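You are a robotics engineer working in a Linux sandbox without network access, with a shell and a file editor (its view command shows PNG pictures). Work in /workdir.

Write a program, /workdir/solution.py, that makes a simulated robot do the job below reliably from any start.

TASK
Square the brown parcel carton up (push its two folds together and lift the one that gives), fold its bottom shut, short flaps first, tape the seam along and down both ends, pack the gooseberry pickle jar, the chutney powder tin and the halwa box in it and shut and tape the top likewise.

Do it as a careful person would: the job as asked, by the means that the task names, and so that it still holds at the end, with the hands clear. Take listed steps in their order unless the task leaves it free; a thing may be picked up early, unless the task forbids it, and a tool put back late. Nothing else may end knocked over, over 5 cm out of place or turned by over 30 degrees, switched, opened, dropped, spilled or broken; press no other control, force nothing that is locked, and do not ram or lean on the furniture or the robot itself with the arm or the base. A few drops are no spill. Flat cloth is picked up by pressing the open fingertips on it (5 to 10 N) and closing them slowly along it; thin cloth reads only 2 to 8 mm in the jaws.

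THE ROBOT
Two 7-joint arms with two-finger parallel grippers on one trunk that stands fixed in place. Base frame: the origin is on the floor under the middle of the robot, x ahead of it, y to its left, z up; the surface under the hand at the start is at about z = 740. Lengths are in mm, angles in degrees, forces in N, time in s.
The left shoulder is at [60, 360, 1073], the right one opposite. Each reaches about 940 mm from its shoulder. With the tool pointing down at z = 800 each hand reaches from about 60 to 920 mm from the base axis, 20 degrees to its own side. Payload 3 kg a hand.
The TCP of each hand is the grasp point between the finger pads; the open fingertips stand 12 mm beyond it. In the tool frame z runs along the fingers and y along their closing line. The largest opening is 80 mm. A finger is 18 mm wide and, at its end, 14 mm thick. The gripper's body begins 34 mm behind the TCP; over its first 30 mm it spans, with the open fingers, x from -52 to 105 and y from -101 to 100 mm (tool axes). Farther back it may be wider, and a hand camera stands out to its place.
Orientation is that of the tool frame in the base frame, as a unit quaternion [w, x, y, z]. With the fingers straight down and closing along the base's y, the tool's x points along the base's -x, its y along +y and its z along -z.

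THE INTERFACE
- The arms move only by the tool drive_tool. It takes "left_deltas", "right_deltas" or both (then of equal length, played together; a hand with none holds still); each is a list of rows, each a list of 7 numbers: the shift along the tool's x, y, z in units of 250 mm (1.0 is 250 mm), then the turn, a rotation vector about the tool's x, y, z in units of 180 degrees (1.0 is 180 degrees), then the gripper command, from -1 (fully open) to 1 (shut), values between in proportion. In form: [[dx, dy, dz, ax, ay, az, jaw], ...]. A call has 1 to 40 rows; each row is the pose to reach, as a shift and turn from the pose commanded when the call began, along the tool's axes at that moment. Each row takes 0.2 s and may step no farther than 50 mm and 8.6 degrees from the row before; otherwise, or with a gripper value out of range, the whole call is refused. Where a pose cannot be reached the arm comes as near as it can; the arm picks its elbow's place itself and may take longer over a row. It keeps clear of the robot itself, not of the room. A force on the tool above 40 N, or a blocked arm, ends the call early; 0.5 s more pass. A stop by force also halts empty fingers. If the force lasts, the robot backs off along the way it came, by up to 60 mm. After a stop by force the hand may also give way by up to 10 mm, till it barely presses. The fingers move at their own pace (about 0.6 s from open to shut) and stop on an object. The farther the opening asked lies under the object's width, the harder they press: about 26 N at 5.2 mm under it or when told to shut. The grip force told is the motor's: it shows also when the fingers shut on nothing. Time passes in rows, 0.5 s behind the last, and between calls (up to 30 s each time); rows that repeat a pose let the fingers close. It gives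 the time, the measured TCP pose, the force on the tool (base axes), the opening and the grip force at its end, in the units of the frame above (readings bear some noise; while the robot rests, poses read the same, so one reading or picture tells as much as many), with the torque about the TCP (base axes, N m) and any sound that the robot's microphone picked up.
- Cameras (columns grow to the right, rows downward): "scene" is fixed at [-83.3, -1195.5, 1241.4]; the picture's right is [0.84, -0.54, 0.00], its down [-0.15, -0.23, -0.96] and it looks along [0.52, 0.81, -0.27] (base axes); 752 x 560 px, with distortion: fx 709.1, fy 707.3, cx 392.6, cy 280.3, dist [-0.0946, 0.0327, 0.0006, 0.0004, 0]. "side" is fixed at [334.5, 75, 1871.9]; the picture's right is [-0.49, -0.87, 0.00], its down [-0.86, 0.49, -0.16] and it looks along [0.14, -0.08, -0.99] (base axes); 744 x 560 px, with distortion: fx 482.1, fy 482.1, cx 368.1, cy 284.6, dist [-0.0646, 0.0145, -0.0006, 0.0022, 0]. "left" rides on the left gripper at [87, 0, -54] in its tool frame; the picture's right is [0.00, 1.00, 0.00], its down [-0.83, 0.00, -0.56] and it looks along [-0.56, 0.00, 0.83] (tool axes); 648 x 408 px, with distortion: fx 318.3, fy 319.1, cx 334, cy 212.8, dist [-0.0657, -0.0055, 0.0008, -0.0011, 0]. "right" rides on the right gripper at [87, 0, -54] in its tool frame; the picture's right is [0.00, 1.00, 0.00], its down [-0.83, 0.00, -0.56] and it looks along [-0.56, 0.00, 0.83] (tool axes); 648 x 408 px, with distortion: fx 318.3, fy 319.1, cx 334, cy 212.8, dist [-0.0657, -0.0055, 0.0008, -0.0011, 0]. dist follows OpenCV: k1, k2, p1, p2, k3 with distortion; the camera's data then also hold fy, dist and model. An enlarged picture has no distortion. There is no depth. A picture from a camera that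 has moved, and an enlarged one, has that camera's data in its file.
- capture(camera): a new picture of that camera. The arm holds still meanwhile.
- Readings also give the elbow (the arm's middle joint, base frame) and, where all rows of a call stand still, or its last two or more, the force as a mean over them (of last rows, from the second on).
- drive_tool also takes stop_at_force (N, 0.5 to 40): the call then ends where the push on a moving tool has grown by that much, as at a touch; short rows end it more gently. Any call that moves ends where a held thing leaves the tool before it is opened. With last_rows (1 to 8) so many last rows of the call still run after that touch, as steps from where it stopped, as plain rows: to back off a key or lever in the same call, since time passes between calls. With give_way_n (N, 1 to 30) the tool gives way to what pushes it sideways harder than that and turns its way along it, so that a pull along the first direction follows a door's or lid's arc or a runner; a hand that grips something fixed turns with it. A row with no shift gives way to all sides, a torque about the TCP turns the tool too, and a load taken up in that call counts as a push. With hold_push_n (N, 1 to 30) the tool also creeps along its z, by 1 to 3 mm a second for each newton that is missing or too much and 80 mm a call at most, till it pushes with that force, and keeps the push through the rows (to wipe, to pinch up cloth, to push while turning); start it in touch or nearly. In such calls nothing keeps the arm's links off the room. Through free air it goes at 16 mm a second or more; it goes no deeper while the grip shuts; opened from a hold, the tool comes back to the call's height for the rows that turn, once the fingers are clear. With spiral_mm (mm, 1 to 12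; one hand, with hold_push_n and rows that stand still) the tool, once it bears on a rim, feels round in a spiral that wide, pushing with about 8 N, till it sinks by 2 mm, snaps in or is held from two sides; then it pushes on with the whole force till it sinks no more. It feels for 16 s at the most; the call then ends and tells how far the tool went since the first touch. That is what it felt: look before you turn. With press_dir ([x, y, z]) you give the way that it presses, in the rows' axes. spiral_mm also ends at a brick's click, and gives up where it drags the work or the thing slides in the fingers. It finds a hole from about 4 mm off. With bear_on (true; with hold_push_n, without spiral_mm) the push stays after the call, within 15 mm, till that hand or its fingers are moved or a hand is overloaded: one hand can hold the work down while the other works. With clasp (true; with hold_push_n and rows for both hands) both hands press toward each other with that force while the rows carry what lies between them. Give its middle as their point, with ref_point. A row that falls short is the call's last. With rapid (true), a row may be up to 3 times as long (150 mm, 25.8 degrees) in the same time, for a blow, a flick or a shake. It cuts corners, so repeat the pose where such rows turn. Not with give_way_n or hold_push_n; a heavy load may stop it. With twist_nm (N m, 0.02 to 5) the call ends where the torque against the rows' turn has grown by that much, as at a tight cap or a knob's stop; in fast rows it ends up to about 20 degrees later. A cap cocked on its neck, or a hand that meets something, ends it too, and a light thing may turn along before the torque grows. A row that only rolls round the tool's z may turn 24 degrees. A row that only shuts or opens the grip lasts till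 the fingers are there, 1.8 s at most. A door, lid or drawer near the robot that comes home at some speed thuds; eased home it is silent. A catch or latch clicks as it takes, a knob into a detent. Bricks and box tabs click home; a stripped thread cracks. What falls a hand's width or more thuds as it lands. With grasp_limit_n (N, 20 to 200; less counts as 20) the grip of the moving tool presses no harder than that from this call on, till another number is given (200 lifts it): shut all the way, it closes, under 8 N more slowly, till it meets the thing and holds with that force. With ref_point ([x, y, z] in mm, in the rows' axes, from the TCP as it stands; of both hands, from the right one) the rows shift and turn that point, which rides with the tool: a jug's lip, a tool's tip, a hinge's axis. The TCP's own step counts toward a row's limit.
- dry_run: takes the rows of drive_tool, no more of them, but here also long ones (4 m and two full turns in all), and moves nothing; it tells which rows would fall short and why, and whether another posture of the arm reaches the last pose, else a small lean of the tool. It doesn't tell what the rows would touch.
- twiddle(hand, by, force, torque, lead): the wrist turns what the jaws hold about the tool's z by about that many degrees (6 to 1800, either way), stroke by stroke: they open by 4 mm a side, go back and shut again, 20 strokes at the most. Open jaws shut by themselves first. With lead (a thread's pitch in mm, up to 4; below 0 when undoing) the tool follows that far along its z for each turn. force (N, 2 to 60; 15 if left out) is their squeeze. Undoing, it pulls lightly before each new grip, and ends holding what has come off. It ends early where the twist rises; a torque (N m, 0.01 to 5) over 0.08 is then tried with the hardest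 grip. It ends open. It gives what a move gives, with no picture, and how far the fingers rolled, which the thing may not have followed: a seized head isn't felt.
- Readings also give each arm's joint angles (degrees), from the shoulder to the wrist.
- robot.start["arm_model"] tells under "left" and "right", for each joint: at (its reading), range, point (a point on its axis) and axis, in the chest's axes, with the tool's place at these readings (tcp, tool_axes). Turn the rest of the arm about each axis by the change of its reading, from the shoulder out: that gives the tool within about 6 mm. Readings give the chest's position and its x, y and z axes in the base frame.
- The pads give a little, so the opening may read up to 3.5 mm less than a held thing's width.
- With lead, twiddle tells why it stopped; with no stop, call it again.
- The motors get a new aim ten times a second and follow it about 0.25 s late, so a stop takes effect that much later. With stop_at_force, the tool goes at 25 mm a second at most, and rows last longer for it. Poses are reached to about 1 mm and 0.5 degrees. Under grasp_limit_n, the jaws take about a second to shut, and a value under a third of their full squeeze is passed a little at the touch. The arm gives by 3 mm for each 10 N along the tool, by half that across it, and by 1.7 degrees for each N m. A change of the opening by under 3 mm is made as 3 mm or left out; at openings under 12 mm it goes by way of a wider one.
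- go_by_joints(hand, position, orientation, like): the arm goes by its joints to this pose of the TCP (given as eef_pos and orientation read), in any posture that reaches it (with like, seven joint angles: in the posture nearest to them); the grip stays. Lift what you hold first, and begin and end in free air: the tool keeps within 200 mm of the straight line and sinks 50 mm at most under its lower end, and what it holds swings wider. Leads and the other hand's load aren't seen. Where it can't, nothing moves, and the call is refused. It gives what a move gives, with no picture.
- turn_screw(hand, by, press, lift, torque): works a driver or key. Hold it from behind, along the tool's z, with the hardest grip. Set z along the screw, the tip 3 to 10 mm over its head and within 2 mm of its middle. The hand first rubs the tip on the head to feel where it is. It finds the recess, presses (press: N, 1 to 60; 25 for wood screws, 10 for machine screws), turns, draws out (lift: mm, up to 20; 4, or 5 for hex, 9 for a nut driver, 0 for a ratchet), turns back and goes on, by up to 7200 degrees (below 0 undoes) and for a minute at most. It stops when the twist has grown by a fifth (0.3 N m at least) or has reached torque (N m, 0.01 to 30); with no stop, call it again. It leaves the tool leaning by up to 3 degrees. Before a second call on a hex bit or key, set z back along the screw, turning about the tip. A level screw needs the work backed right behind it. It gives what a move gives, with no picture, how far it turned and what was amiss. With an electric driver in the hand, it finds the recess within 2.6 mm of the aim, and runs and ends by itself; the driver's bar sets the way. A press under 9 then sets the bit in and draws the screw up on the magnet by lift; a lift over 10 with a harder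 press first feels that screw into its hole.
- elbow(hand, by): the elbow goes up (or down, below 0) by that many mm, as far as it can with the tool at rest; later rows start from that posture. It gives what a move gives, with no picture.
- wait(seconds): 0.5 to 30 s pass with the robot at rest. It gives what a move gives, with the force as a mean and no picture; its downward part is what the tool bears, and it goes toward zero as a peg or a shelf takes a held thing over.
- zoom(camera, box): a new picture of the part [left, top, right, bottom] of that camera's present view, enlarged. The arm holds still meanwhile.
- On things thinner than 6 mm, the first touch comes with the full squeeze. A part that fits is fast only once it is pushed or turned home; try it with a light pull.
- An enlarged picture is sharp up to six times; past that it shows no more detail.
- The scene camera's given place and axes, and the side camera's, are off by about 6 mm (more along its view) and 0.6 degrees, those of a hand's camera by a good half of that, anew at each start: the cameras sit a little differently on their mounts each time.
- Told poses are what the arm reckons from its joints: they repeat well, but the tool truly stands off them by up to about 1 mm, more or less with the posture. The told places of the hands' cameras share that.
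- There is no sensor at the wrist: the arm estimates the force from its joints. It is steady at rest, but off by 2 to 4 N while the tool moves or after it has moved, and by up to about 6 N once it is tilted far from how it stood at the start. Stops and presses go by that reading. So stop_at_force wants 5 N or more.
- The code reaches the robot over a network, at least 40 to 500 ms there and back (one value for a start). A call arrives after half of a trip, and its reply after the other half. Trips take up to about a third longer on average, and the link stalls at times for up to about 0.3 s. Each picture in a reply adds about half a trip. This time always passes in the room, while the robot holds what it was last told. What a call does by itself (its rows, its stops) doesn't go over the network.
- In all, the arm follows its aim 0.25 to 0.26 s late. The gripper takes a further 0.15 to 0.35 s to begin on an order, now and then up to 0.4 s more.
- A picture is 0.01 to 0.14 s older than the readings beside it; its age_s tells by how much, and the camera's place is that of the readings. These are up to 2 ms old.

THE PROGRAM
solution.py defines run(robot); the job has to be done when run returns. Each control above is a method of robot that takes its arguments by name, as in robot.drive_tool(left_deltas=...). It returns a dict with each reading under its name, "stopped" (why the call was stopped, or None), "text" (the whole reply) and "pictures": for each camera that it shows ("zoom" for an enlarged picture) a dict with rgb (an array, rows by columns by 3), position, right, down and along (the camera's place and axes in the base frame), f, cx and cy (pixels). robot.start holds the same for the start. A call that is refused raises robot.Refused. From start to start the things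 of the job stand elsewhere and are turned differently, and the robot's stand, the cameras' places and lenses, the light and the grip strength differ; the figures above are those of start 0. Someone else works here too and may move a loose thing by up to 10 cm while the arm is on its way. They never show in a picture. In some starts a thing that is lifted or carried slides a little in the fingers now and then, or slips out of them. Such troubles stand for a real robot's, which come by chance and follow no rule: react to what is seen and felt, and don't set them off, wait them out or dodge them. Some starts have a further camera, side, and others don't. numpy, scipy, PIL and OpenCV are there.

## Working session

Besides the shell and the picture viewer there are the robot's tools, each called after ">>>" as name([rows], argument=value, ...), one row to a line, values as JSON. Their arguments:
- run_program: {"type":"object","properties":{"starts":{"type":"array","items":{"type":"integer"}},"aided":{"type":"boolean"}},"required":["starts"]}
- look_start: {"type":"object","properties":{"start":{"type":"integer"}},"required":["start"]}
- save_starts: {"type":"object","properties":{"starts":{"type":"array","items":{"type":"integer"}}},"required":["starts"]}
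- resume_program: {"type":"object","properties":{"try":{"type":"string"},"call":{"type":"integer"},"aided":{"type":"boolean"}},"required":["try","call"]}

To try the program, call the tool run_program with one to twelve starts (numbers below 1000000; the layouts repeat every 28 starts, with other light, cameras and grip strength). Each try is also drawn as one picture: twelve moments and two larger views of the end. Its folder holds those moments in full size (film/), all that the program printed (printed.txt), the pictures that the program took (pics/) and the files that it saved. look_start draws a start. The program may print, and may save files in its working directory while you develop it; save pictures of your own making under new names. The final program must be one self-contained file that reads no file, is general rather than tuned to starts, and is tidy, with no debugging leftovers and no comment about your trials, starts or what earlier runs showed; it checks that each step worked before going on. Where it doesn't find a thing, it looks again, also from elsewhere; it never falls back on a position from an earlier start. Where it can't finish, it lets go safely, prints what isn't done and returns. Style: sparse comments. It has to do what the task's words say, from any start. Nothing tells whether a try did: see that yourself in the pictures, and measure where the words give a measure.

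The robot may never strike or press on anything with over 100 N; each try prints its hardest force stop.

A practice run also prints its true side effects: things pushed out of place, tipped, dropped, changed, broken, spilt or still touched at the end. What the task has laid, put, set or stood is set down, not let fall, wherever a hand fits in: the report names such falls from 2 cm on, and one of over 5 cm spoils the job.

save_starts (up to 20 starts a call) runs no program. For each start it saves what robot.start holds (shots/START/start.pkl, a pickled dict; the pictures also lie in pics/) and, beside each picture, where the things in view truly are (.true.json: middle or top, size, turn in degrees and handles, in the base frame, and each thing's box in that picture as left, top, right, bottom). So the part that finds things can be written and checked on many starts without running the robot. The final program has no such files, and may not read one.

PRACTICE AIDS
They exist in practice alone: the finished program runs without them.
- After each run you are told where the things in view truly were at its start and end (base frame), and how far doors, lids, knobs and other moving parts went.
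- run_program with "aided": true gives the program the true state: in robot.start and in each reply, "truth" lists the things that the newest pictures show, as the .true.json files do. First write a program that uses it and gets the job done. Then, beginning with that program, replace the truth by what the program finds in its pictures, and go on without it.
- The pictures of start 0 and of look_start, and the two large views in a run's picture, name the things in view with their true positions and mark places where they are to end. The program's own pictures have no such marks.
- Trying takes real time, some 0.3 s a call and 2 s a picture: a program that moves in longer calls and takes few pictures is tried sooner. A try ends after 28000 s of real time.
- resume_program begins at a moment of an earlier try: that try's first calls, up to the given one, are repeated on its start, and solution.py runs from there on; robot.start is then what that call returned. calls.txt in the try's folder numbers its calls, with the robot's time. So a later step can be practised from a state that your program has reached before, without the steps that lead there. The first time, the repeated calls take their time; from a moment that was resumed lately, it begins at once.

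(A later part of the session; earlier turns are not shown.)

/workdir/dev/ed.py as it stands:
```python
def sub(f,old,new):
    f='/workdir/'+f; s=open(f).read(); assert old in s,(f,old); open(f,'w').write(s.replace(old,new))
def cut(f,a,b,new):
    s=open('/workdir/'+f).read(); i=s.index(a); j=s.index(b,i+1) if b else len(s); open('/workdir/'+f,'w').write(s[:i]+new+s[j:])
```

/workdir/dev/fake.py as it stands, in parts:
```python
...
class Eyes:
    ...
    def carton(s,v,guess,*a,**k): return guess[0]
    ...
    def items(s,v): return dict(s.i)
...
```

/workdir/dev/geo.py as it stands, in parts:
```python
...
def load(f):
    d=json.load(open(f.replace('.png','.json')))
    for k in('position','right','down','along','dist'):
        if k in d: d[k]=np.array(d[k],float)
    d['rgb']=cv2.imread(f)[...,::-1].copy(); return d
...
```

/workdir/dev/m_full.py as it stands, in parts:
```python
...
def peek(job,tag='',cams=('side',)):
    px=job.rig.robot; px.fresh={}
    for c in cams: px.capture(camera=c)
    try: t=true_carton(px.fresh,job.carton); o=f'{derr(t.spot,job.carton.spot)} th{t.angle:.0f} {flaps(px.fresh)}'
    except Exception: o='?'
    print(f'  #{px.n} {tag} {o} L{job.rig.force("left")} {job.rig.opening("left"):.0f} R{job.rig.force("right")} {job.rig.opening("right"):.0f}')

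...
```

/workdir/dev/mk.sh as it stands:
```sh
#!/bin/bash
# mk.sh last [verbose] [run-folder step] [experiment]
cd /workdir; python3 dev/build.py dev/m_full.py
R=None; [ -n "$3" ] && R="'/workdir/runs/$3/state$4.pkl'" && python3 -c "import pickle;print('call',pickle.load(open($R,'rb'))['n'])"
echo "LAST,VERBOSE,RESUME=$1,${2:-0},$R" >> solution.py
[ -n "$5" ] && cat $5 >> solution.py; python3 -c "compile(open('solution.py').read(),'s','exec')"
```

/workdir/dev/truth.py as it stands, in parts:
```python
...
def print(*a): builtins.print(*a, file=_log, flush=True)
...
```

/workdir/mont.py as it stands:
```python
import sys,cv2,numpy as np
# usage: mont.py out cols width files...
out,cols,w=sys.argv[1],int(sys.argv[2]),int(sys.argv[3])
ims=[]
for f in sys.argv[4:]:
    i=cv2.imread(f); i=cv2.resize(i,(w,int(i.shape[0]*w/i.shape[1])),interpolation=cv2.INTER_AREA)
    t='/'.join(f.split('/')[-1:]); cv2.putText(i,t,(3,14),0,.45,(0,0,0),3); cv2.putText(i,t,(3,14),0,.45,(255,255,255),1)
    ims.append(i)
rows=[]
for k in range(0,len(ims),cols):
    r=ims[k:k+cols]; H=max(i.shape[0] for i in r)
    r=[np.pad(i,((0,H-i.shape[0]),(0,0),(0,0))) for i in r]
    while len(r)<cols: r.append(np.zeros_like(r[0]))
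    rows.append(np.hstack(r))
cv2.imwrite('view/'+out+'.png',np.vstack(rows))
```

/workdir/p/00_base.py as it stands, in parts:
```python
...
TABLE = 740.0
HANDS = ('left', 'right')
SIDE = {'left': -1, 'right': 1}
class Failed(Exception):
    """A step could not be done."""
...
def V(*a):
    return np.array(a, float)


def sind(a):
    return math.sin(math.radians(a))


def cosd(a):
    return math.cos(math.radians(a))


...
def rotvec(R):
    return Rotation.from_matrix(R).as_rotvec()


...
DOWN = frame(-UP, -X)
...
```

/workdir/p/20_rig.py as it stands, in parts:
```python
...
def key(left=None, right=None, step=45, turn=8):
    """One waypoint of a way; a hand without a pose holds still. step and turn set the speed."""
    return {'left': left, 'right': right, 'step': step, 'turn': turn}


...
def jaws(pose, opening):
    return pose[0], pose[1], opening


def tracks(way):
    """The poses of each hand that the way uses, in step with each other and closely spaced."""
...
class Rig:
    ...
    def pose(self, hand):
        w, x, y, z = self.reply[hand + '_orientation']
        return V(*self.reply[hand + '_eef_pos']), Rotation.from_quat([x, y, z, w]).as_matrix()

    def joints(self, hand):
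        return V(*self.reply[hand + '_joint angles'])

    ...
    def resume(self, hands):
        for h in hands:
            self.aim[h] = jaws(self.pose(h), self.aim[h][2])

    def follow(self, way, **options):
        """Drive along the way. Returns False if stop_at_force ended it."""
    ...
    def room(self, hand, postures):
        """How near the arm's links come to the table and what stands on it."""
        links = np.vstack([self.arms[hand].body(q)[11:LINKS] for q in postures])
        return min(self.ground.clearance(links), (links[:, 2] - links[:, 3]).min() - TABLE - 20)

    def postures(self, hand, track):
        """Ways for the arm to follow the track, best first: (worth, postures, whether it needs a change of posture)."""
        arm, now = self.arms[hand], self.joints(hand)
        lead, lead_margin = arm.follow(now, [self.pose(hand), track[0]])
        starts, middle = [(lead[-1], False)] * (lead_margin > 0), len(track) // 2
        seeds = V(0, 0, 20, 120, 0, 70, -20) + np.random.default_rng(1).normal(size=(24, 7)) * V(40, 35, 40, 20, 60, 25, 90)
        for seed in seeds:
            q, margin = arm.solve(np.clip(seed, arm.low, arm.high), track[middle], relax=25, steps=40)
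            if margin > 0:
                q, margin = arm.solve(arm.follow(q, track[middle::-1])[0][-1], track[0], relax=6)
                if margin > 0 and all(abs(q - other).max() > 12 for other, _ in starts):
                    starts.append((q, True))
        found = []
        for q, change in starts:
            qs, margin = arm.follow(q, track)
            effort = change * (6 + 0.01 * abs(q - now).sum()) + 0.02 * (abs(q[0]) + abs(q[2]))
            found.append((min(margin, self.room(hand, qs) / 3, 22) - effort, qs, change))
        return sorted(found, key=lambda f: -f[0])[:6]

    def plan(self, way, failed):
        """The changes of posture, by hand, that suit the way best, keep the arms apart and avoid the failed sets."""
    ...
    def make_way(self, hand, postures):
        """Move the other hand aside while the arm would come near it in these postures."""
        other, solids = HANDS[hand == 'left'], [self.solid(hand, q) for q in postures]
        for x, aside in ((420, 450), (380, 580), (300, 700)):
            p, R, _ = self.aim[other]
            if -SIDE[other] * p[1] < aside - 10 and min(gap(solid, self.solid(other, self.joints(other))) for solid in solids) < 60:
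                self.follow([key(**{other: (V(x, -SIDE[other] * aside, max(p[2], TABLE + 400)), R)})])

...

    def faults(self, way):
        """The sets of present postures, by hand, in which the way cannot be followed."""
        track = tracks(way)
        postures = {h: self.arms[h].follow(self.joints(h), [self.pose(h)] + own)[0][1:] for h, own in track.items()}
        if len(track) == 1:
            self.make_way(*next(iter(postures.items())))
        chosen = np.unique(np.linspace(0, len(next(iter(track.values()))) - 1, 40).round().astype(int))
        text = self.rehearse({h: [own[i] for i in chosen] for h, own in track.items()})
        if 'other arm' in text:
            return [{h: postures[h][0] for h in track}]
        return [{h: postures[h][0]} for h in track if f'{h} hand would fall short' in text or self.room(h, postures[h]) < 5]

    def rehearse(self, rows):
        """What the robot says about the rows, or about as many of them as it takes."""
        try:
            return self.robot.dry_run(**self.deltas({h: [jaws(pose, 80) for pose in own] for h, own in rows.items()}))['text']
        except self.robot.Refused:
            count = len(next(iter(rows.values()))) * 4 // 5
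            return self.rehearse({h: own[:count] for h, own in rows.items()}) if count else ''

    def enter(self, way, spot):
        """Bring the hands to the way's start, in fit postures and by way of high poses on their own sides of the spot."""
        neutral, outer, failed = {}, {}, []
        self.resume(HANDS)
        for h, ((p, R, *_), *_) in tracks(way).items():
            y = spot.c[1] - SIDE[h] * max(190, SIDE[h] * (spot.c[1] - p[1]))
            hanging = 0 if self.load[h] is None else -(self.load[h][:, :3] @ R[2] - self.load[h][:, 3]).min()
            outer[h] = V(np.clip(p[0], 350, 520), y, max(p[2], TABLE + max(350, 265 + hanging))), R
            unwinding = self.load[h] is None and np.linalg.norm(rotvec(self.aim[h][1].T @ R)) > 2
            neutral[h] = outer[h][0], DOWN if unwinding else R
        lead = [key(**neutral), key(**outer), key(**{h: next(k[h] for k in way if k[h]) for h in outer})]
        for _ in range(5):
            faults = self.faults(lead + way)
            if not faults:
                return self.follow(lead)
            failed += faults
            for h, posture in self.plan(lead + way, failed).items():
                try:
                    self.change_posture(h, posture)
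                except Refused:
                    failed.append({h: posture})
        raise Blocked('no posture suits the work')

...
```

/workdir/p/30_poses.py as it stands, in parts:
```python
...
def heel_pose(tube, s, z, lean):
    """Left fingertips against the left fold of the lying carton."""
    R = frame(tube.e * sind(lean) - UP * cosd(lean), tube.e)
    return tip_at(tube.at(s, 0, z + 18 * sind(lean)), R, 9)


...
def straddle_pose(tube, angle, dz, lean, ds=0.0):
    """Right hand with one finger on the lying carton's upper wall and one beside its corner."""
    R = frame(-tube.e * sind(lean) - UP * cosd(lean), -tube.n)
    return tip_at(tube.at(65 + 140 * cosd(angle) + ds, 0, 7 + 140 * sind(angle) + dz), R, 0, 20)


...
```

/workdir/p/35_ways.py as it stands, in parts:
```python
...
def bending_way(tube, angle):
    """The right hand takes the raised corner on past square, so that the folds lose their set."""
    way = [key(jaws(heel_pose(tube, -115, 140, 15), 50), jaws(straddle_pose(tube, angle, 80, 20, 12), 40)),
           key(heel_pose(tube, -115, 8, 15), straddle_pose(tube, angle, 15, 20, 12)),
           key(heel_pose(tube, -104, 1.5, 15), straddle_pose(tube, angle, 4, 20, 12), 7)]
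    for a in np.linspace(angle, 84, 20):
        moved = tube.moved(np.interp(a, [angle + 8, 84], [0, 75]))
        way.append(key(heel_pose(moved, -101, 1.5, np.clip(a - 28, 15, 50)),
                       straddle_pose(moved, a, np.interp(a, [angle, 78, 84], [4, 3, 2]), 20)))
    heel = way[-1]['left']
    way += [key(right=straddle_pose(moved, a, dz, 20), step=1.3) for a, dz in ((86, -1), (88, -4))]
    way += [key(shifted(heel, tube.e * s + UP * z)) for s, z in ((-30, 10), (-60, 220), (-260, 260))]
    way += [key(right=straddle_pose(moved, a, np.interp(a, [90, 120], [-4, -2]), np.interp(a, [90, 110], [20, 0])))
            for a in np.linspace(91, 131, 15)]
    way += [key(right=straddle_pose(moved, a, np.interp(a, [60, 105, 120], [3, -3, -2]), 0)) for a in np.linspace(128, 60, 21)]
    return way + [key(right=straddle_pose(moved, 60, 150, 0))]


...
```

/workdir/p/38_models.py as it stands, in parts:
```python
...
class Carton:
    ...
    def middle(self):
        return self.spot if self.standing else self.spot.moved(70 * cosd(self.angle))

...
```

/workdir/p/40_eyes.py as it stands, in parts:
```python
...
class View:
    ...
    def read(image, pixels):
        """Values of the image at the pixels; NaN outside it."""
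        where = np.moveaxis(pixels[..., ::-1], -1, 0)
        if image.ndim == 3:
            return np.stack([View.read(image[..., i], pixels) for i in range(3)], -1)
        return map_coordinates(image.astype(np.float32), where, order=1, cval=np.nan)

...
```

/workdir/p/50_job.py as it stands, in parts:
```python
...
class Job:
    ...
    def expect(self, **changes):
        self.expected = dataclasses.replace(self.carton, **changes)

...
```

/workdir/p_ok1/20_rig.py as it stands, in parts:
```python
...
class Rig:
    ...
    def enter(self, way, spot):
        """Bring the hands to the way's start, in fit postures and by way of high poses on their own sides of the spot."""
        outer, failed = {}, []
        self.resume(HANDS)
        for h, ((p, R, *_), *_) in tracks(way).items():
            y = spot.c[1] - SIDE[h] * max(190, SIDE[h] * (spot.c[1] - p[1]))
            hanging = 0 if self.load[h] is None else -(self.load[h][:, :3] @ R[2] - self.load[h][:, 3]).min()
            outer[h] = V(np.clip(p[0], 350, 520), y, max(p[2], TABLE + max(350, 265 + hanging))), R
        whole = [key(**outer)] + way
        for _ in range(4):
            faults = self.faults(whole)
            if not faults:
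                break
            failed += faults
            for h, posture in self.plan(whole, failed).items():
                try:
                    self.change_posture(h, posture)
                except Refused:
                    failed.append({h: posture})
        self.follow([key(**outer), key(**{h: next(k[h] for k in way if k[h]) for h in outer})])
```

```bash
cd /workdir; cat > /tmp/e2.py <<'EOF'
exec(open('dev/ed.py').read())
f='p/20_rig.py'
sub(f,"lead, lead_margin = arm.follow(now, [self.pose(hand), track[0]])","lead, lead_margin = arm.follow(now, [self.pose(hand), self.neutral(hand, track[0]), track[0]])")
sub(f,"    def postures(self, hand, track):",'''    def neutral(self, hand, pose):
        """The pose; or, at its place, one that lets an empty hand make a wide turn to it the right way round."""
        wide = self.load[hand] is None and np.linalg.norm(rotvec(self.aim[hand][1].T @ pose[1])) > 2
        return pose[0], DOWN if wide else pose[1]

    def postures(self, hand, track):''')
cut(f,"    def faults(self, way):","    def rehearse(",'''    def faults(self, lead, way):
        """The sets of present postures at the way's start, by hand, in which the lead and the way cannot be followed."""
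        track, start = tracks(lead + way), len(next(iter(tracks(lead + way[:1]).values())))
        postures = {h: self.arms[h].follow(self.joints(h), [self.pose(h)] + own)[0][1:] for h, own in track.items()}
        if len(track) == 1:
            self.make_way(*next(iter(postures.items())))
        chosen = np.unique(np.linspace(0, len(next(iter(track.values()))) - 1, 40).round().astype(int))
        text = self.rehearse({h: [own[i] for i in chosen] for h, own in track.items()})
        if 'other arm' in text:
            return [{h: postures[h][start - 1] for h in track}]
        return [{h: postures[h][start - 1]} for h in track if f'{h} hand would fall short' in text or self.room(h, postures[h]) < 5]

''')
cut(f,"        neutral, outer, failed = {}, {}, []","                try:\n                    self.change_posture",'''        outer, failed = {}, []
        self.resume(HANDS)
        for h, ((p, R, *_), *_) in tracks(way).items():
            y = spot.c[1] - SIDE[h] * max(190, SIDE[h] * (spot.c[1] - p[1]))
            hanging = 0 if self.load[h] is None else -(self.load[h][:, :3] @ R[2] - self.load[h][:, 3]).min()
            outer[h] = V(np.clip(p[0], 350, 520), y, max(p[2], TABLE + max(350, 265 + hanging))), R
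        way = [key(**outer), key(**{h: next(k[h] for k in way if k[h]) for h in outer})] + way
        for _ in range(5):
            lead = [key(**{h: self.neutral(h, pose) for h, pose in outer.items()})]
            faults = self.faults(lead, way)
            if not faults:
                return self.follow(lead + way[:2])
            failed += faults
            for h, posture in self.plan(way, failed).items():
''')
EOF
python3 /tmp/e2.py; cat > /tmp/x1.py <<'EOF'
NOTES=0
def square(self):
    way=bending_way(self.carton.spot,self.carton.angle); rig=self.rig
    rig.enter(way,self.carton.middle())
    try:
        rig.follow(way[1:23]+[way[22]]*4+[way[23]]*5+[way[24]]*5)
        peek(self,'pressed',('scene','left'))
        rig.follow(way[25:26]*4); peek(self,'left back',('scene',))
    except Blocked as e: print(e); peek(self,'blocked',('scene',))
    raise Failed('x')
Job.square=square
EOF
dev/mk.sh 2 1 088_start29 2 /tmp/x1.py
```

```text
1839 lines
call 34
```

>>> resume_program(try="runs/088_start29", call=34, aided=true)

```text
start 29: the program ran to its end; ended at 98 s after 8 calls; force stops 1, the hardest at 43 N; side effects: none; picture: runs/090_start29/film.png
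truly, at the start (base frame, mm): brown parcel carton middle [392.0, -189.0, 742.0], turned -93.0 degrees; gooseberry pickle jar middle [596.0, 6.0, 782.0], turned -1.0 degrees; brown parcel carton inside top [347.0, -187.0, 813.0], turned -93.0 degrees; chutney powder tin middle [597.0, 96.0, 783.0], turned -1.0 degrees; halwa box middle [598.0, 186.0, 778.0], turned -1.0 degrees; brown parcel carton back top flap middle [472.0, -332.0, 751.0], turned to 0.0 degrees (shut 90.0, open 0.0); brown parcel carton right top flap middle [466.0, -362.0, 744.0], turned to -0.0 degrees (shut 90.0, open 0.0); brown parcel carton back wall middle [385.0, -328.0, 751.0], turned to 178.0 degrees (shut 90.0, open 0.0); brown parcel carton front top flap middle [478.0, -192.0, 742.0], turned to 0.0 degrees (shut 90.0, open 0.0); brown parcel carton right wall middle [384.0, -359.0, 744.0], turned to 2.0 degrees (shut 90.0, open 0.0); brown parcel carton left top flap middle [475.0, -162.0, 748.0], turned to 0.0 degrees (shut 90.0, open 0.0); food board middle [597.0, 96.0, 744.0], turned -1.0 degrees; brown parcel carton left wall middle [393.0, -158.0, 748.0], turned to 2.0 degrees (shut 90.0, open 0.0); brown parcel carton back bottom flap middle [299.0, -324.0, 751.0], turned to 0.0 degrees (shut 90.0, open 0.0); brown parcel carton right bottom flap middle [302.0, -355.0, 744.0], turned to -0.0 degrees (shut 90.0, open 0.0); blue tape gun middle [460.0, -538.0, 769.0], turned 10.0 degrees
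truly, at the end (base frame, mm): brown parcel carton middle [444.0, -253.0, 742.0], turned -91.0 degrees; gooseberry pickle jar middle [596.0, 6.0, 782.0], turned -1.0 degrees; brown parcel carton inside top [399.0, -252.0, 813.0], turned -91.0 degrees; chutney powder tin middle [597.0, 96.0, 783.0], turned -1.0 degrees; halwa box middle [598.0, 186.0, 778.0], turned -1.0 degrees; brown parcel carton left wall middle [445.0, -208.0, 786.0], turned to 36.0 degrees (shut 90.0, open 0.0); brown parcel carton back wall middle [442.0, -366.0, 828.0], turned to 144.0 degrees (shut 90.0, open 0.0); brown parcel carton left bottom flap middle [362.0, -207.0, 786.0], turned to 0.0 degrees (shut 90.0, open 0.0); brown parcel carton back bottom flap middle [356.0, -365.0, 828.0], turned to 0.0 degrees (shut 90.0, open 0.0); brown parcel carton left top flap middle [527.0, -210.0, 786.0], turned to 0.0 degrees (shut 90.0, open 0.0); brown parcel carton back top flap middle [529.0, -367.0, 828.0], turned to 0.0 degrees (shut 90.0, open 0.0); brown parcel carton right wall middle [442.0, -411.0, 783.0], turned to 36.0 degrees (shut 90.0, open 0.0); brown parcel carton front bottom flap middle [358.0, -251.0, 742.0], turned to 0.1 degrees (shut 90.0, open 0.0); brown parcel carton right bottom flap middle [359.0, -409.0, 783.0], turned to -0.0 degrees (shut 90.0, open 0.0); brown parcel carton front top flap middle [530.0, -254.0, 742.0], turned to 0.1 degrees (shut 90.0, open 0.0); brown parcel carton right top flap middle [524.0, -412.0, 783.0], turned to -0.0 degrees (shut 90.0, open 0.0)
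truly, parts that move: brown parcel carton back top flap turns from 90 (shut) to 0 (open) degrees: 0 at the start, 0 to 0 on the way, 0 at the end; brown parcel carton right top flap turns from 90 (shut) to 0 (open) degrees: -0 at the start, -0 to -0 on the way, -0 at the end; brown parcel carton back wall turns from 90 (shut) to 0 (open) degrees: 178 at the start, 95.7 to 178 on the way, 144 at the end; brown parcel carton front top flap turns from 90 (shut) to 0 (open) degrees: 0 at the start, 0 to 0.1 on the way, 0.1 at the end; brown parcel carton right wall turns from 90 (shut) to 0 (open) degrees: 2 at the start, 2 to 84.2 on the way, 36 at the end; brown parcel carton left top flap turns from 90 (shut) to 0 (open) degrees: 0 at the start, 0 to 0 on the way, 0 at the end; brown parcel carton left wall turns from 90 (shut) to 0 (open) degrees: 2 at the start, 2 to 84.3 on the way, 36 at the end; brown parcel carton back bottom flap turns from 90 (shut) to 0 (open) degrees: 0 at the start, 0 to 0 on the way, 0 at the end
```

```bash
cd /workdir; cat runs/090_start29/log.txt | cut -c1-220; python3 - <<'EOF'
import pickle,numpy as np
from scipy.spatial.transform import Rotation
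Q=pickle.load(open('/workdir/runs/090_start29/qlog.pkl','rb'))
n,k,r=Q[1]; p=Q[0][2]; h='right'
w,x,y,z=p[h+'_orientation']; R=Rotation.from_quat([x,y,z,w]).as_matrix(); o=np.array(p[h+'_eef_pos'])
print([(i+1,*(o+R@np.array(row[:3])*250).round(1).tolist()[1:]) for i,row in enumerate(k[h+'_deltas'])][20:])
EOF
python3 mont.py a 2 640 runs/090_start29/film/0[89]* runs/090_start29/film/1*
```

```text
== 2 square the carton #34 t0 real0
   #36 t86 drive  29 L[-0.2  0.   0.4] 50 R[-0.1  0.3  1.3] 40  
   #37 t94 drive  40 L[ 0.6 12.3  3.2] 50 R[-6.1 -9.7 32.6] 40  
   #38 t96 drive  7 L[ 0.6 11.9  3.4] 50 R[-6.7 -9.6 36.6] 39  
  #40 pressed (67.2,4.2,0.2) th84 bb=0 bt=0 fb=0 ft=0 lb=0 lt=0 rb=-0 rt=-0 L[ 0.6 11.9  3.4] 50 R[-6.7 -9.6 36.6] 39
   #41 t98 drive  4 L[0.8 1.5 3.2] 50 R[ 0.2 -1.2  0.5] 40  stopped in row 3 (right hand): the force on the tool passed its limit at 43 N (the reading
stopped in row 3 (right hand): the force on the tool passed its limit at 43 N (the readings are from after the stop); the commanded pose is now the measured one
  #42 blocked (39.6,5.7,-0.1) th36 bb=0 bt=0 fb=0 ft=0 lb=0 lt=0 rb=-0 rt=-0 L[0.8 1.5 3.2] 50 R[ 0.2 -1.2  0.5] 40
Traceback (most recent call last):
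  File "solution.py", line 1803, in run
    print(f'== {i} {name} #{px.n} t{px.t:.0f} real{time.time()-t0:.0f}'); job.perform(step,test)
                                                                          ~~~~~~~~~~~^^^^^^^^^^^
  File "solution.py", line 1417, in perform
    action()
    ~~~~~~^^
  File "solution.py", line 1850, in square
    raise Failed('x')
<run_path>.Failed: x

== end #42 t98 real28
[(21, -396.9, 888.6), (22, -395.6, 890.1), (23, -394.3, 891.3), (24, -392.9, 891.9), (25, -391.4, 892.3), (26, -391.4, 892.3), (27, -391.4, 892.3), (28, -391.4, 892.3), (29, -391.4, 892.3), (30, -390.4, 891.8), (31, -389.5, 891.2), (32, -388.5, 890.7), (33, -387.5, 890.2), (34, -386.5, 889.7), (35, -386.5, 889.7), (36, -386.5, 889.7), (37, -386.5, 889.7), (38, -386.5, 889.7), (39, -385.6, 889.1), (40, -384.6, 888.6)]
```

View /workdir/view/a.png

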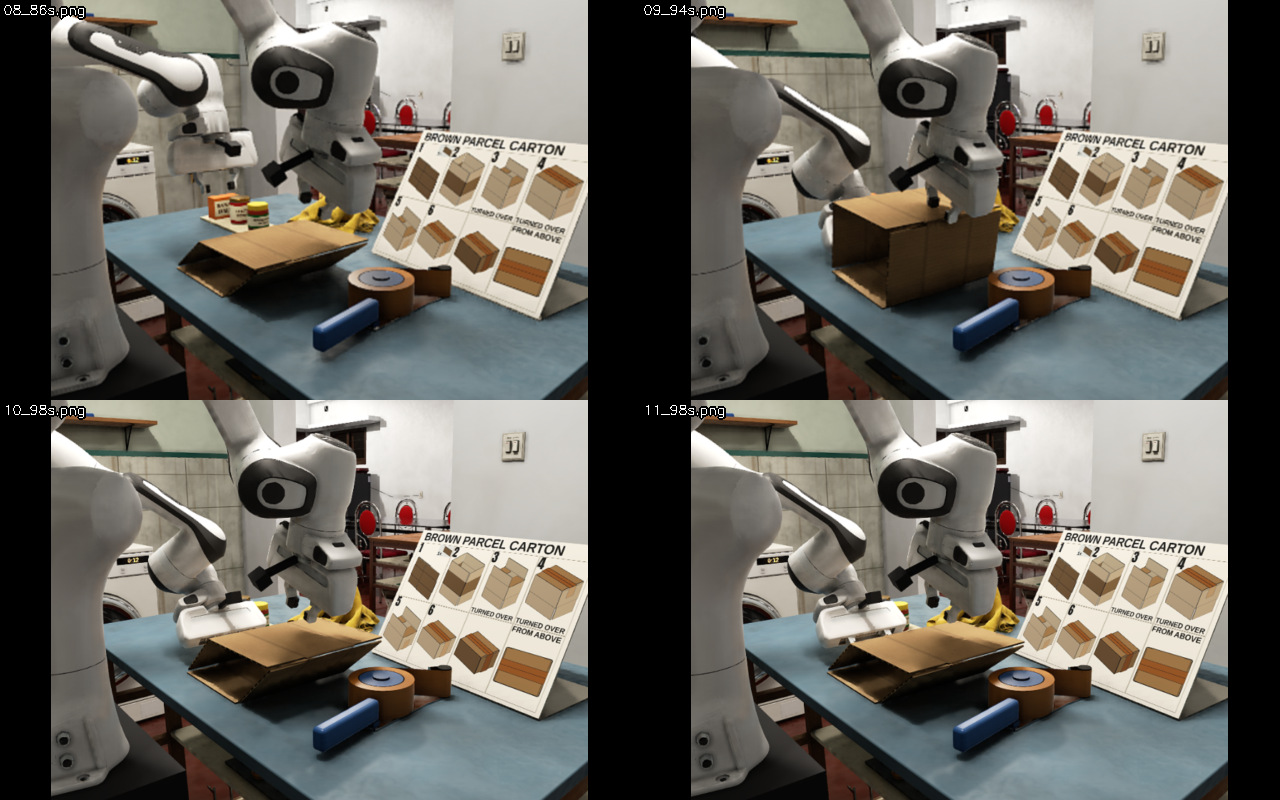

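```bash
cd /workdir; ls runs/090_start29/pics; python3 - <<'EOF'
import pickle,numpy as np,cv2
sh=pickle.load(open('/workdir/runs/090_start29/shots2.pkl','rb'))
for k,x in sh[0]['truth'].items():
    if 'carton' in k: print(k,x['centre'],x.get('pivot'),x.get('axis'),x.get('now'))
Q=pickle.load(open('/workdir/runs/090_start29/qlog.pkl','rb'))
for q in Q: print({k:v for k,v in q[2].items() if 'pos' in k})
a=sh[0]['pic']['rgb']; b=sh[1]['pic']['rgb']
a=cv2.resize(a[180:420,220:520],None,fx=3,fy=3,interpolation=cv2.INTER_CUBIC); b=cv2.resize(b,(int(648*720/408),720))
cv2.imwrite('view/a.png',np.hstack([a,b[:,200:900]])[...,::-1])
EOF
```

```text
045_right.json
045_right.png
052_scene.json
052_scene.png
053_left.json
053_left.png
055_scene.json
055_scene.png
carton [442.0, -280.0, 747.0] None None NoneTraceback (most recent call last):
  File "<stdin>", line 4, in <module>
KeyError: 'centre'
```

View /workdir/view/a.png

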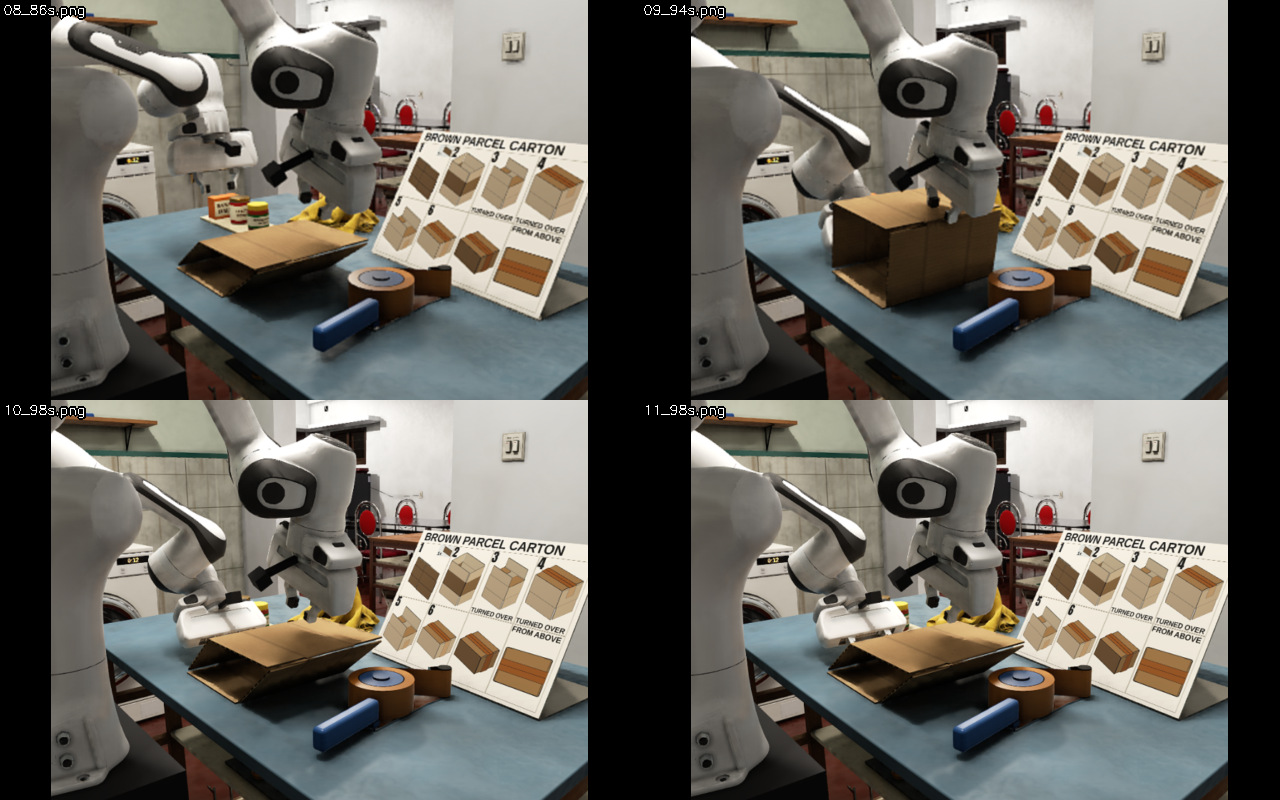

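```bash
cd /workdir; python3 - <<'EOF'
import pickle,numpy as np,cv2
sh=pickle.load(open('/workdir/runs/090_start29/shots2.pkl','rb'))
for k,x in sh[0]['truth'].items():
    if 'carton' in k and 'pivot' in x: print(k,x.get('pivot'),x.get('axis'),x.get('now'))
Q=pickle.load(open('/workdir/runs/090_start29/qlog.pkl','rb'))
for q in Q: print({k:v for k,v in q[2].items() if 'pos' in k})
a=sh[0]['pic']['rgb']; b=sh[1]['pic']['rgb']
a=cv2.resize(a[180:420,170:470],None,fx=3,fy=3,interpolation=cv2.INTER_CUBIC); b=cv2.resize(b,(int(648*720/408),720))
cv2.imwrite('view/a.png',np.hstack([a,b[:,200:900]])[...,::-1])
EOF
```

```text
carton left wall [443.0, -202.0, 893.0] [-1.0, 0.01, 0.0] 84.2
carton back wall [441.0, -402.0, 882.0] [-1.0, 0.01, 0.0] 95.8
carton right wall [441.0, -380.0, 743.0] [-1.0, 0.01, 0.0] 84.2
carton left bottom flap [396.0, -189.0, 824.0] [0.0, -0.16, 0.99] 0.0
carton left top flap [490.0, -190.0, 824.0] [0.0, 0.16, -0.99] 0.0
carton right bottom flap [394.0, -392.0, 812.0] [0.0, 0.16, -0.99] -0.0
carton back bottom flap [391.0, -302.0, 889.0] [-0.01, -1.0, -0.06] 0.0
carton right top flap [488.0, -393.0, 812.0] [0.0, -0.16, 0.99] -0.0
carton back top flap [493.0, -303.0, 889.0] [0.01, 1.0, 0.06] 0.0
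carton front bottom flap [391.0, -280.0, 747.0] [0.01, 1.0, 0.06] 0.1
carton front top flap [493.0, -281.0, 747.0] [-0.01, -1.0, -0.06] 0.0
{'left_eef_pos': [441.4, -85.3, 894.0], 'right_eef_pos': [434.7, -427.7, 912.4]}
{'left_eef_pos': [441.8, -165.4, 755.4], 'right_eef_pos': [436.8, -389.6, 898.9]}
{'left_eef_pos': [441.7, -165.7, 755.4], 'right_eef_pos': [437.4, -386.8, 899.3]}
{'left_eef_pos': [440.4, -142.6, 765.3], 'right_eef_pos': [437.9, -386.3, 898.0]}
```

View /workdir/view/a.png

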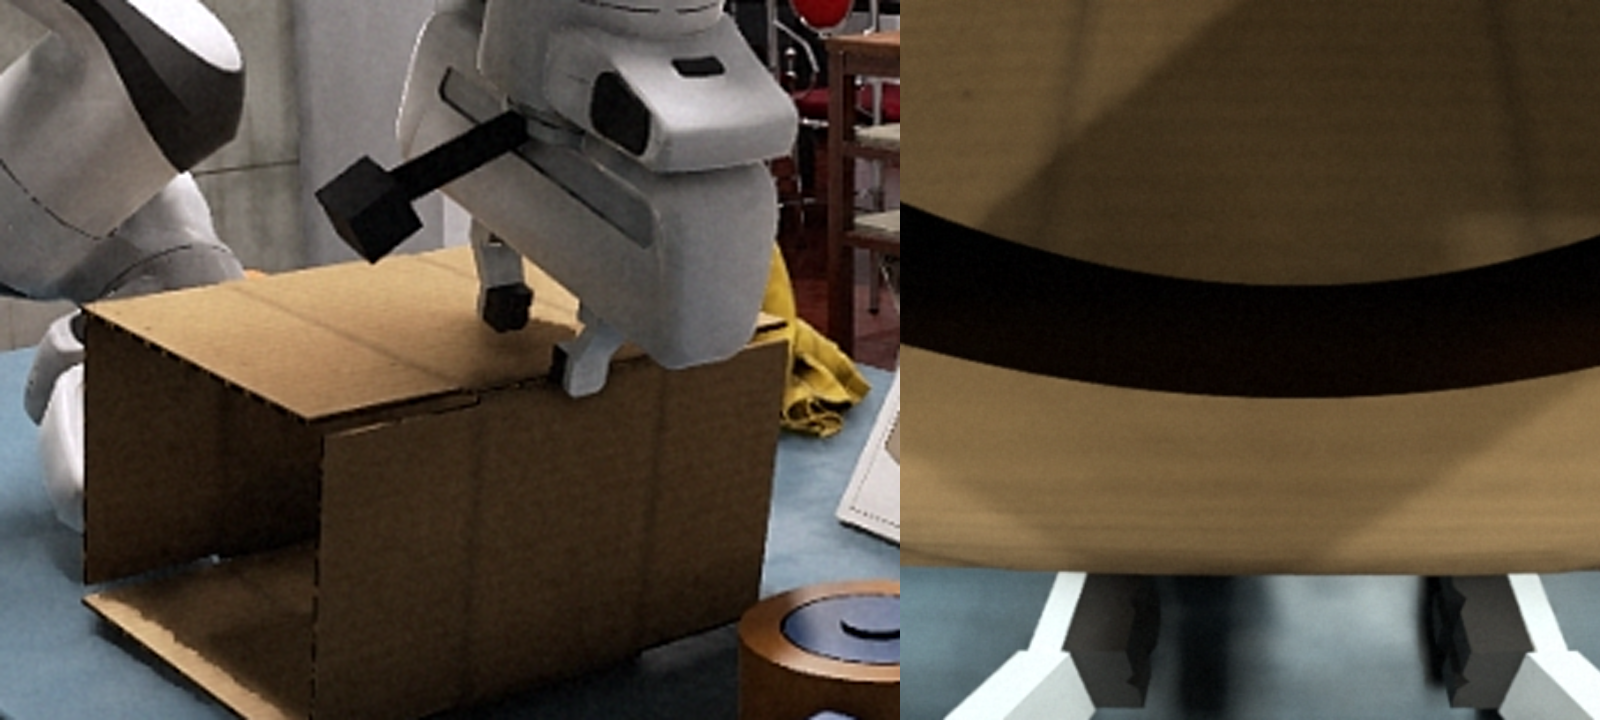

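```bash
cd /workdir; cat > /tmp/e3.py <<'EOF'
exec(open('dev/ed.py').read())
f='p/35_ways.py'
cut(f,"    way = [key(jaws(heel_pose(tube, -115, 140, 15), 50)","    heel = way[-1]['left']",'''    def behind(spot, a, out=0.0, z=1.5):
        return jaws(heel_pose(spot, min(-90, 11 * cosd(a) / sind(a) - 102) - out, z, 50), 50)

    way = [key(behind(tube, angle, 14, 140), jaws(straddle_pose(tube, angle, 80, 20, 12), 40)),
           key(behind(tube, angle, 14, 8), straddle_pose(tube, angle, 15, 20, 12)),
           key(behind(tube, angle, 3), straddle_pose(tube, angle, 4, 20, 12), 7)]
    for a in np.linspace(angle, 84, 20):
        moved = tube.moved(np.interp(a, [angle + 8, 84], [0, 75]))
        way.append(key(behind(moved, a), straddle_pose(moved, a, np.interp(a, [angle, 78, 84], [4, 3, 2]), 20)))
''')
EOF
python3 /tmp/e3.py; cat > /tmp/x1.py <<'EOF'
NOTES=0
def square(self):
    way=bending_way(self.carton.spot,self.carton.angle); rig=self.rig
    self.expect(spot=self.carton.spot.moved(75), angle=62)
    rig.enter(way,self.carton.middle())
    rig.follow(way[1:23]); peek(self,'84',('scene',)); print(rig.robot.fresh['carton']['centre'])
    rig.follow(way[23:25]); peek(self,'pressed',('scene',)); print(rig.robot.fresh['carton']['centre'])
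    rig.follow(way[25:])
Job.square=square
EOF
dev/mk.sh 4 0 088_start29 2 /tmp/x1.py
```

```text
1841 lines
call 34
```

>>> resume_program(try="runs/088_start29", call=34, aided=true)

```text
start 29: the program ran to its end; ended at 365 s after 150 calls; force stops 3, the hardest at 46 N; side effects: none; picture: runs/091_start29/film.png
truly, at the start (base frame, mm): brown parcel carton middle [392.0, -189.0, 742.0], turned -93.0 degrees; gooseberry pickle jar middle [596.0, 6.0, 782.0], turned -1.0 degrees; brown parcel carton inside top [347.0, -187.0, 813.0], turned -93.0 degrees; chutney powder tin middle [597.0, 96.0, 783.0], turned -1.0 degrees; halwa box middle [598.0, 186.0, 778.0], turned -1.0 degrees; brown parcel carton back top flap middle [472.0, -332.0, 751.0], turned to 0.0 degrees (shut 90.0, open 0.0); brown parcel carton right top flap middle [466.0, -362.0, 744.0], turned to -0.0 degrees (shut 90.0, open 0.0); brown parcel carton back wall middle [385.0, -328.0, 751.0], turned to 178.0 degrees (shut 90.0, open 0.0); brown parcel carton front top flap middle [478.0, -192.0, 742.0], turned to 0.0 degrees (shut 90.0, open 0.0); brown parcel carton right wall middle [384.0, -359.0, 744.0], turned to 2.0 degrees (shut 90.0, open 0.0); brown parcel carton left top flap middle [475.0, -162.0, 748.0], turned to 0.0 degrees (shut 90.0, open 0.0); food board middle [597.0, 96.0, 744.0], turned -1.0 degrees; brown parcel carton left wall middle [393.0, -158.0, 748.0], turned to 2.0 degrees (shut 90.0, open 0.0); brown parcel carton back bottom flap middle [299.0, -324.0, 751.0], turned to 0.0 degrees (shut 90.0, open 0.0); brown parcel carton right bottom flap middle [302.0, -355.0, 744.0], turned to -0.0 degrees (shut 90.0, open 0.0); blue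 tape gun middle [460.0, -538.0, 769.0], turned 10.0 degrees
truly, at the end (base frame, mm): brown parcel carton middle [423.0, -49.0, 861.0], turned -122.0 degrees; gooseberry pickle jar middle [596.0, 6.0, 782.0], turned -1.0 degrees; brown parcel carton inside top [484.0, -87.0, 906.0], turned -122.0 degrees; chutney powder tin middle [597.0, 96.0, 783.0], turned -1.0 degrees; halwa box middle [598.0, 186.0, 778.0], turned -1.0 degrees; brown parcel carton right bottom flap middle [409.0, -193.0, 944.0], turned to -0.1 degrees (shut 90.0, open 0.0); brown parcel carton front bottom flap middle [423.0, -49.0, 948.0], turned to 0.1 degrees (shut 90.0, open 0.0); brown parcel carton left bottom flap middle [519.0, -22.0, 944.0], turned to -0.0 degrees (shut 90.0, open 0.0); brown parcel carton back bottom flap middle [505.0, -167.0, 948.0], turned to 0.1 degrees (shut 90.0, open 0.0); brown parcel carton right wall middle [409.0, -194.0, 861.0], turned to 66.0 degrees (shut 90.0, open 0.0); brown parcel carton left wall middle [519.0, -22.0, 861.0], turned to 66.0 degrees (shut 90.0, open 0.0); brown parcel carton back wall middle [505.0, -167.0, 861.0], turned to 114.0 degrees (shut 90.0, open 0.0); brown parcel carton right top flap middle [409.0, -193.0, 779.0], turned to 0.3 degrees (shut 90.0, open 0.0)
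truly, parts that move: brown parcel carton back top flap turns from 90 (shut) to 0 (open) degrees: 0 at the start, 0 to 0.2 on the way, 0.2 at the end; brown parcel carton right top flap turns from 90 (shut) to 0 (open) degrees: -0 at the start, -0.1 to 0.3 on the way, 0.3 at the end; brown parcel carton back wall turns from 90 (shut) to 0 (open) degrees: 178 at the start, 92.6 to 178 on the way, 114 at the end; brown parcel carton front top flap turns from 90 (shut) to 0 (open) degrees: 0 at the start, 0 to 1.4 on the way, 1.4 at the end; brown parcel carton right wall turns from 90 (shut) to 0 (open) degrees: 2 at the start, 2 to 87.4 on the way, 66 at the end; brown parcel carton left top flap turns from 90 (shut) to 0 (open) degrees: 0 at the start, -0.2 to 0 on the way, -0.2 at the end; brown parcel carton left wall turns from 90 (shut) to 0 (open) degrees: 2 at the start, 2 to 87.4 on the way, 66 at the end; brown parcel carton back bottom flap turns from 90 (shut) to 0 (open) degrees: 0 at the start, 0 to 0.1 on the way, 0.1 at the end
```

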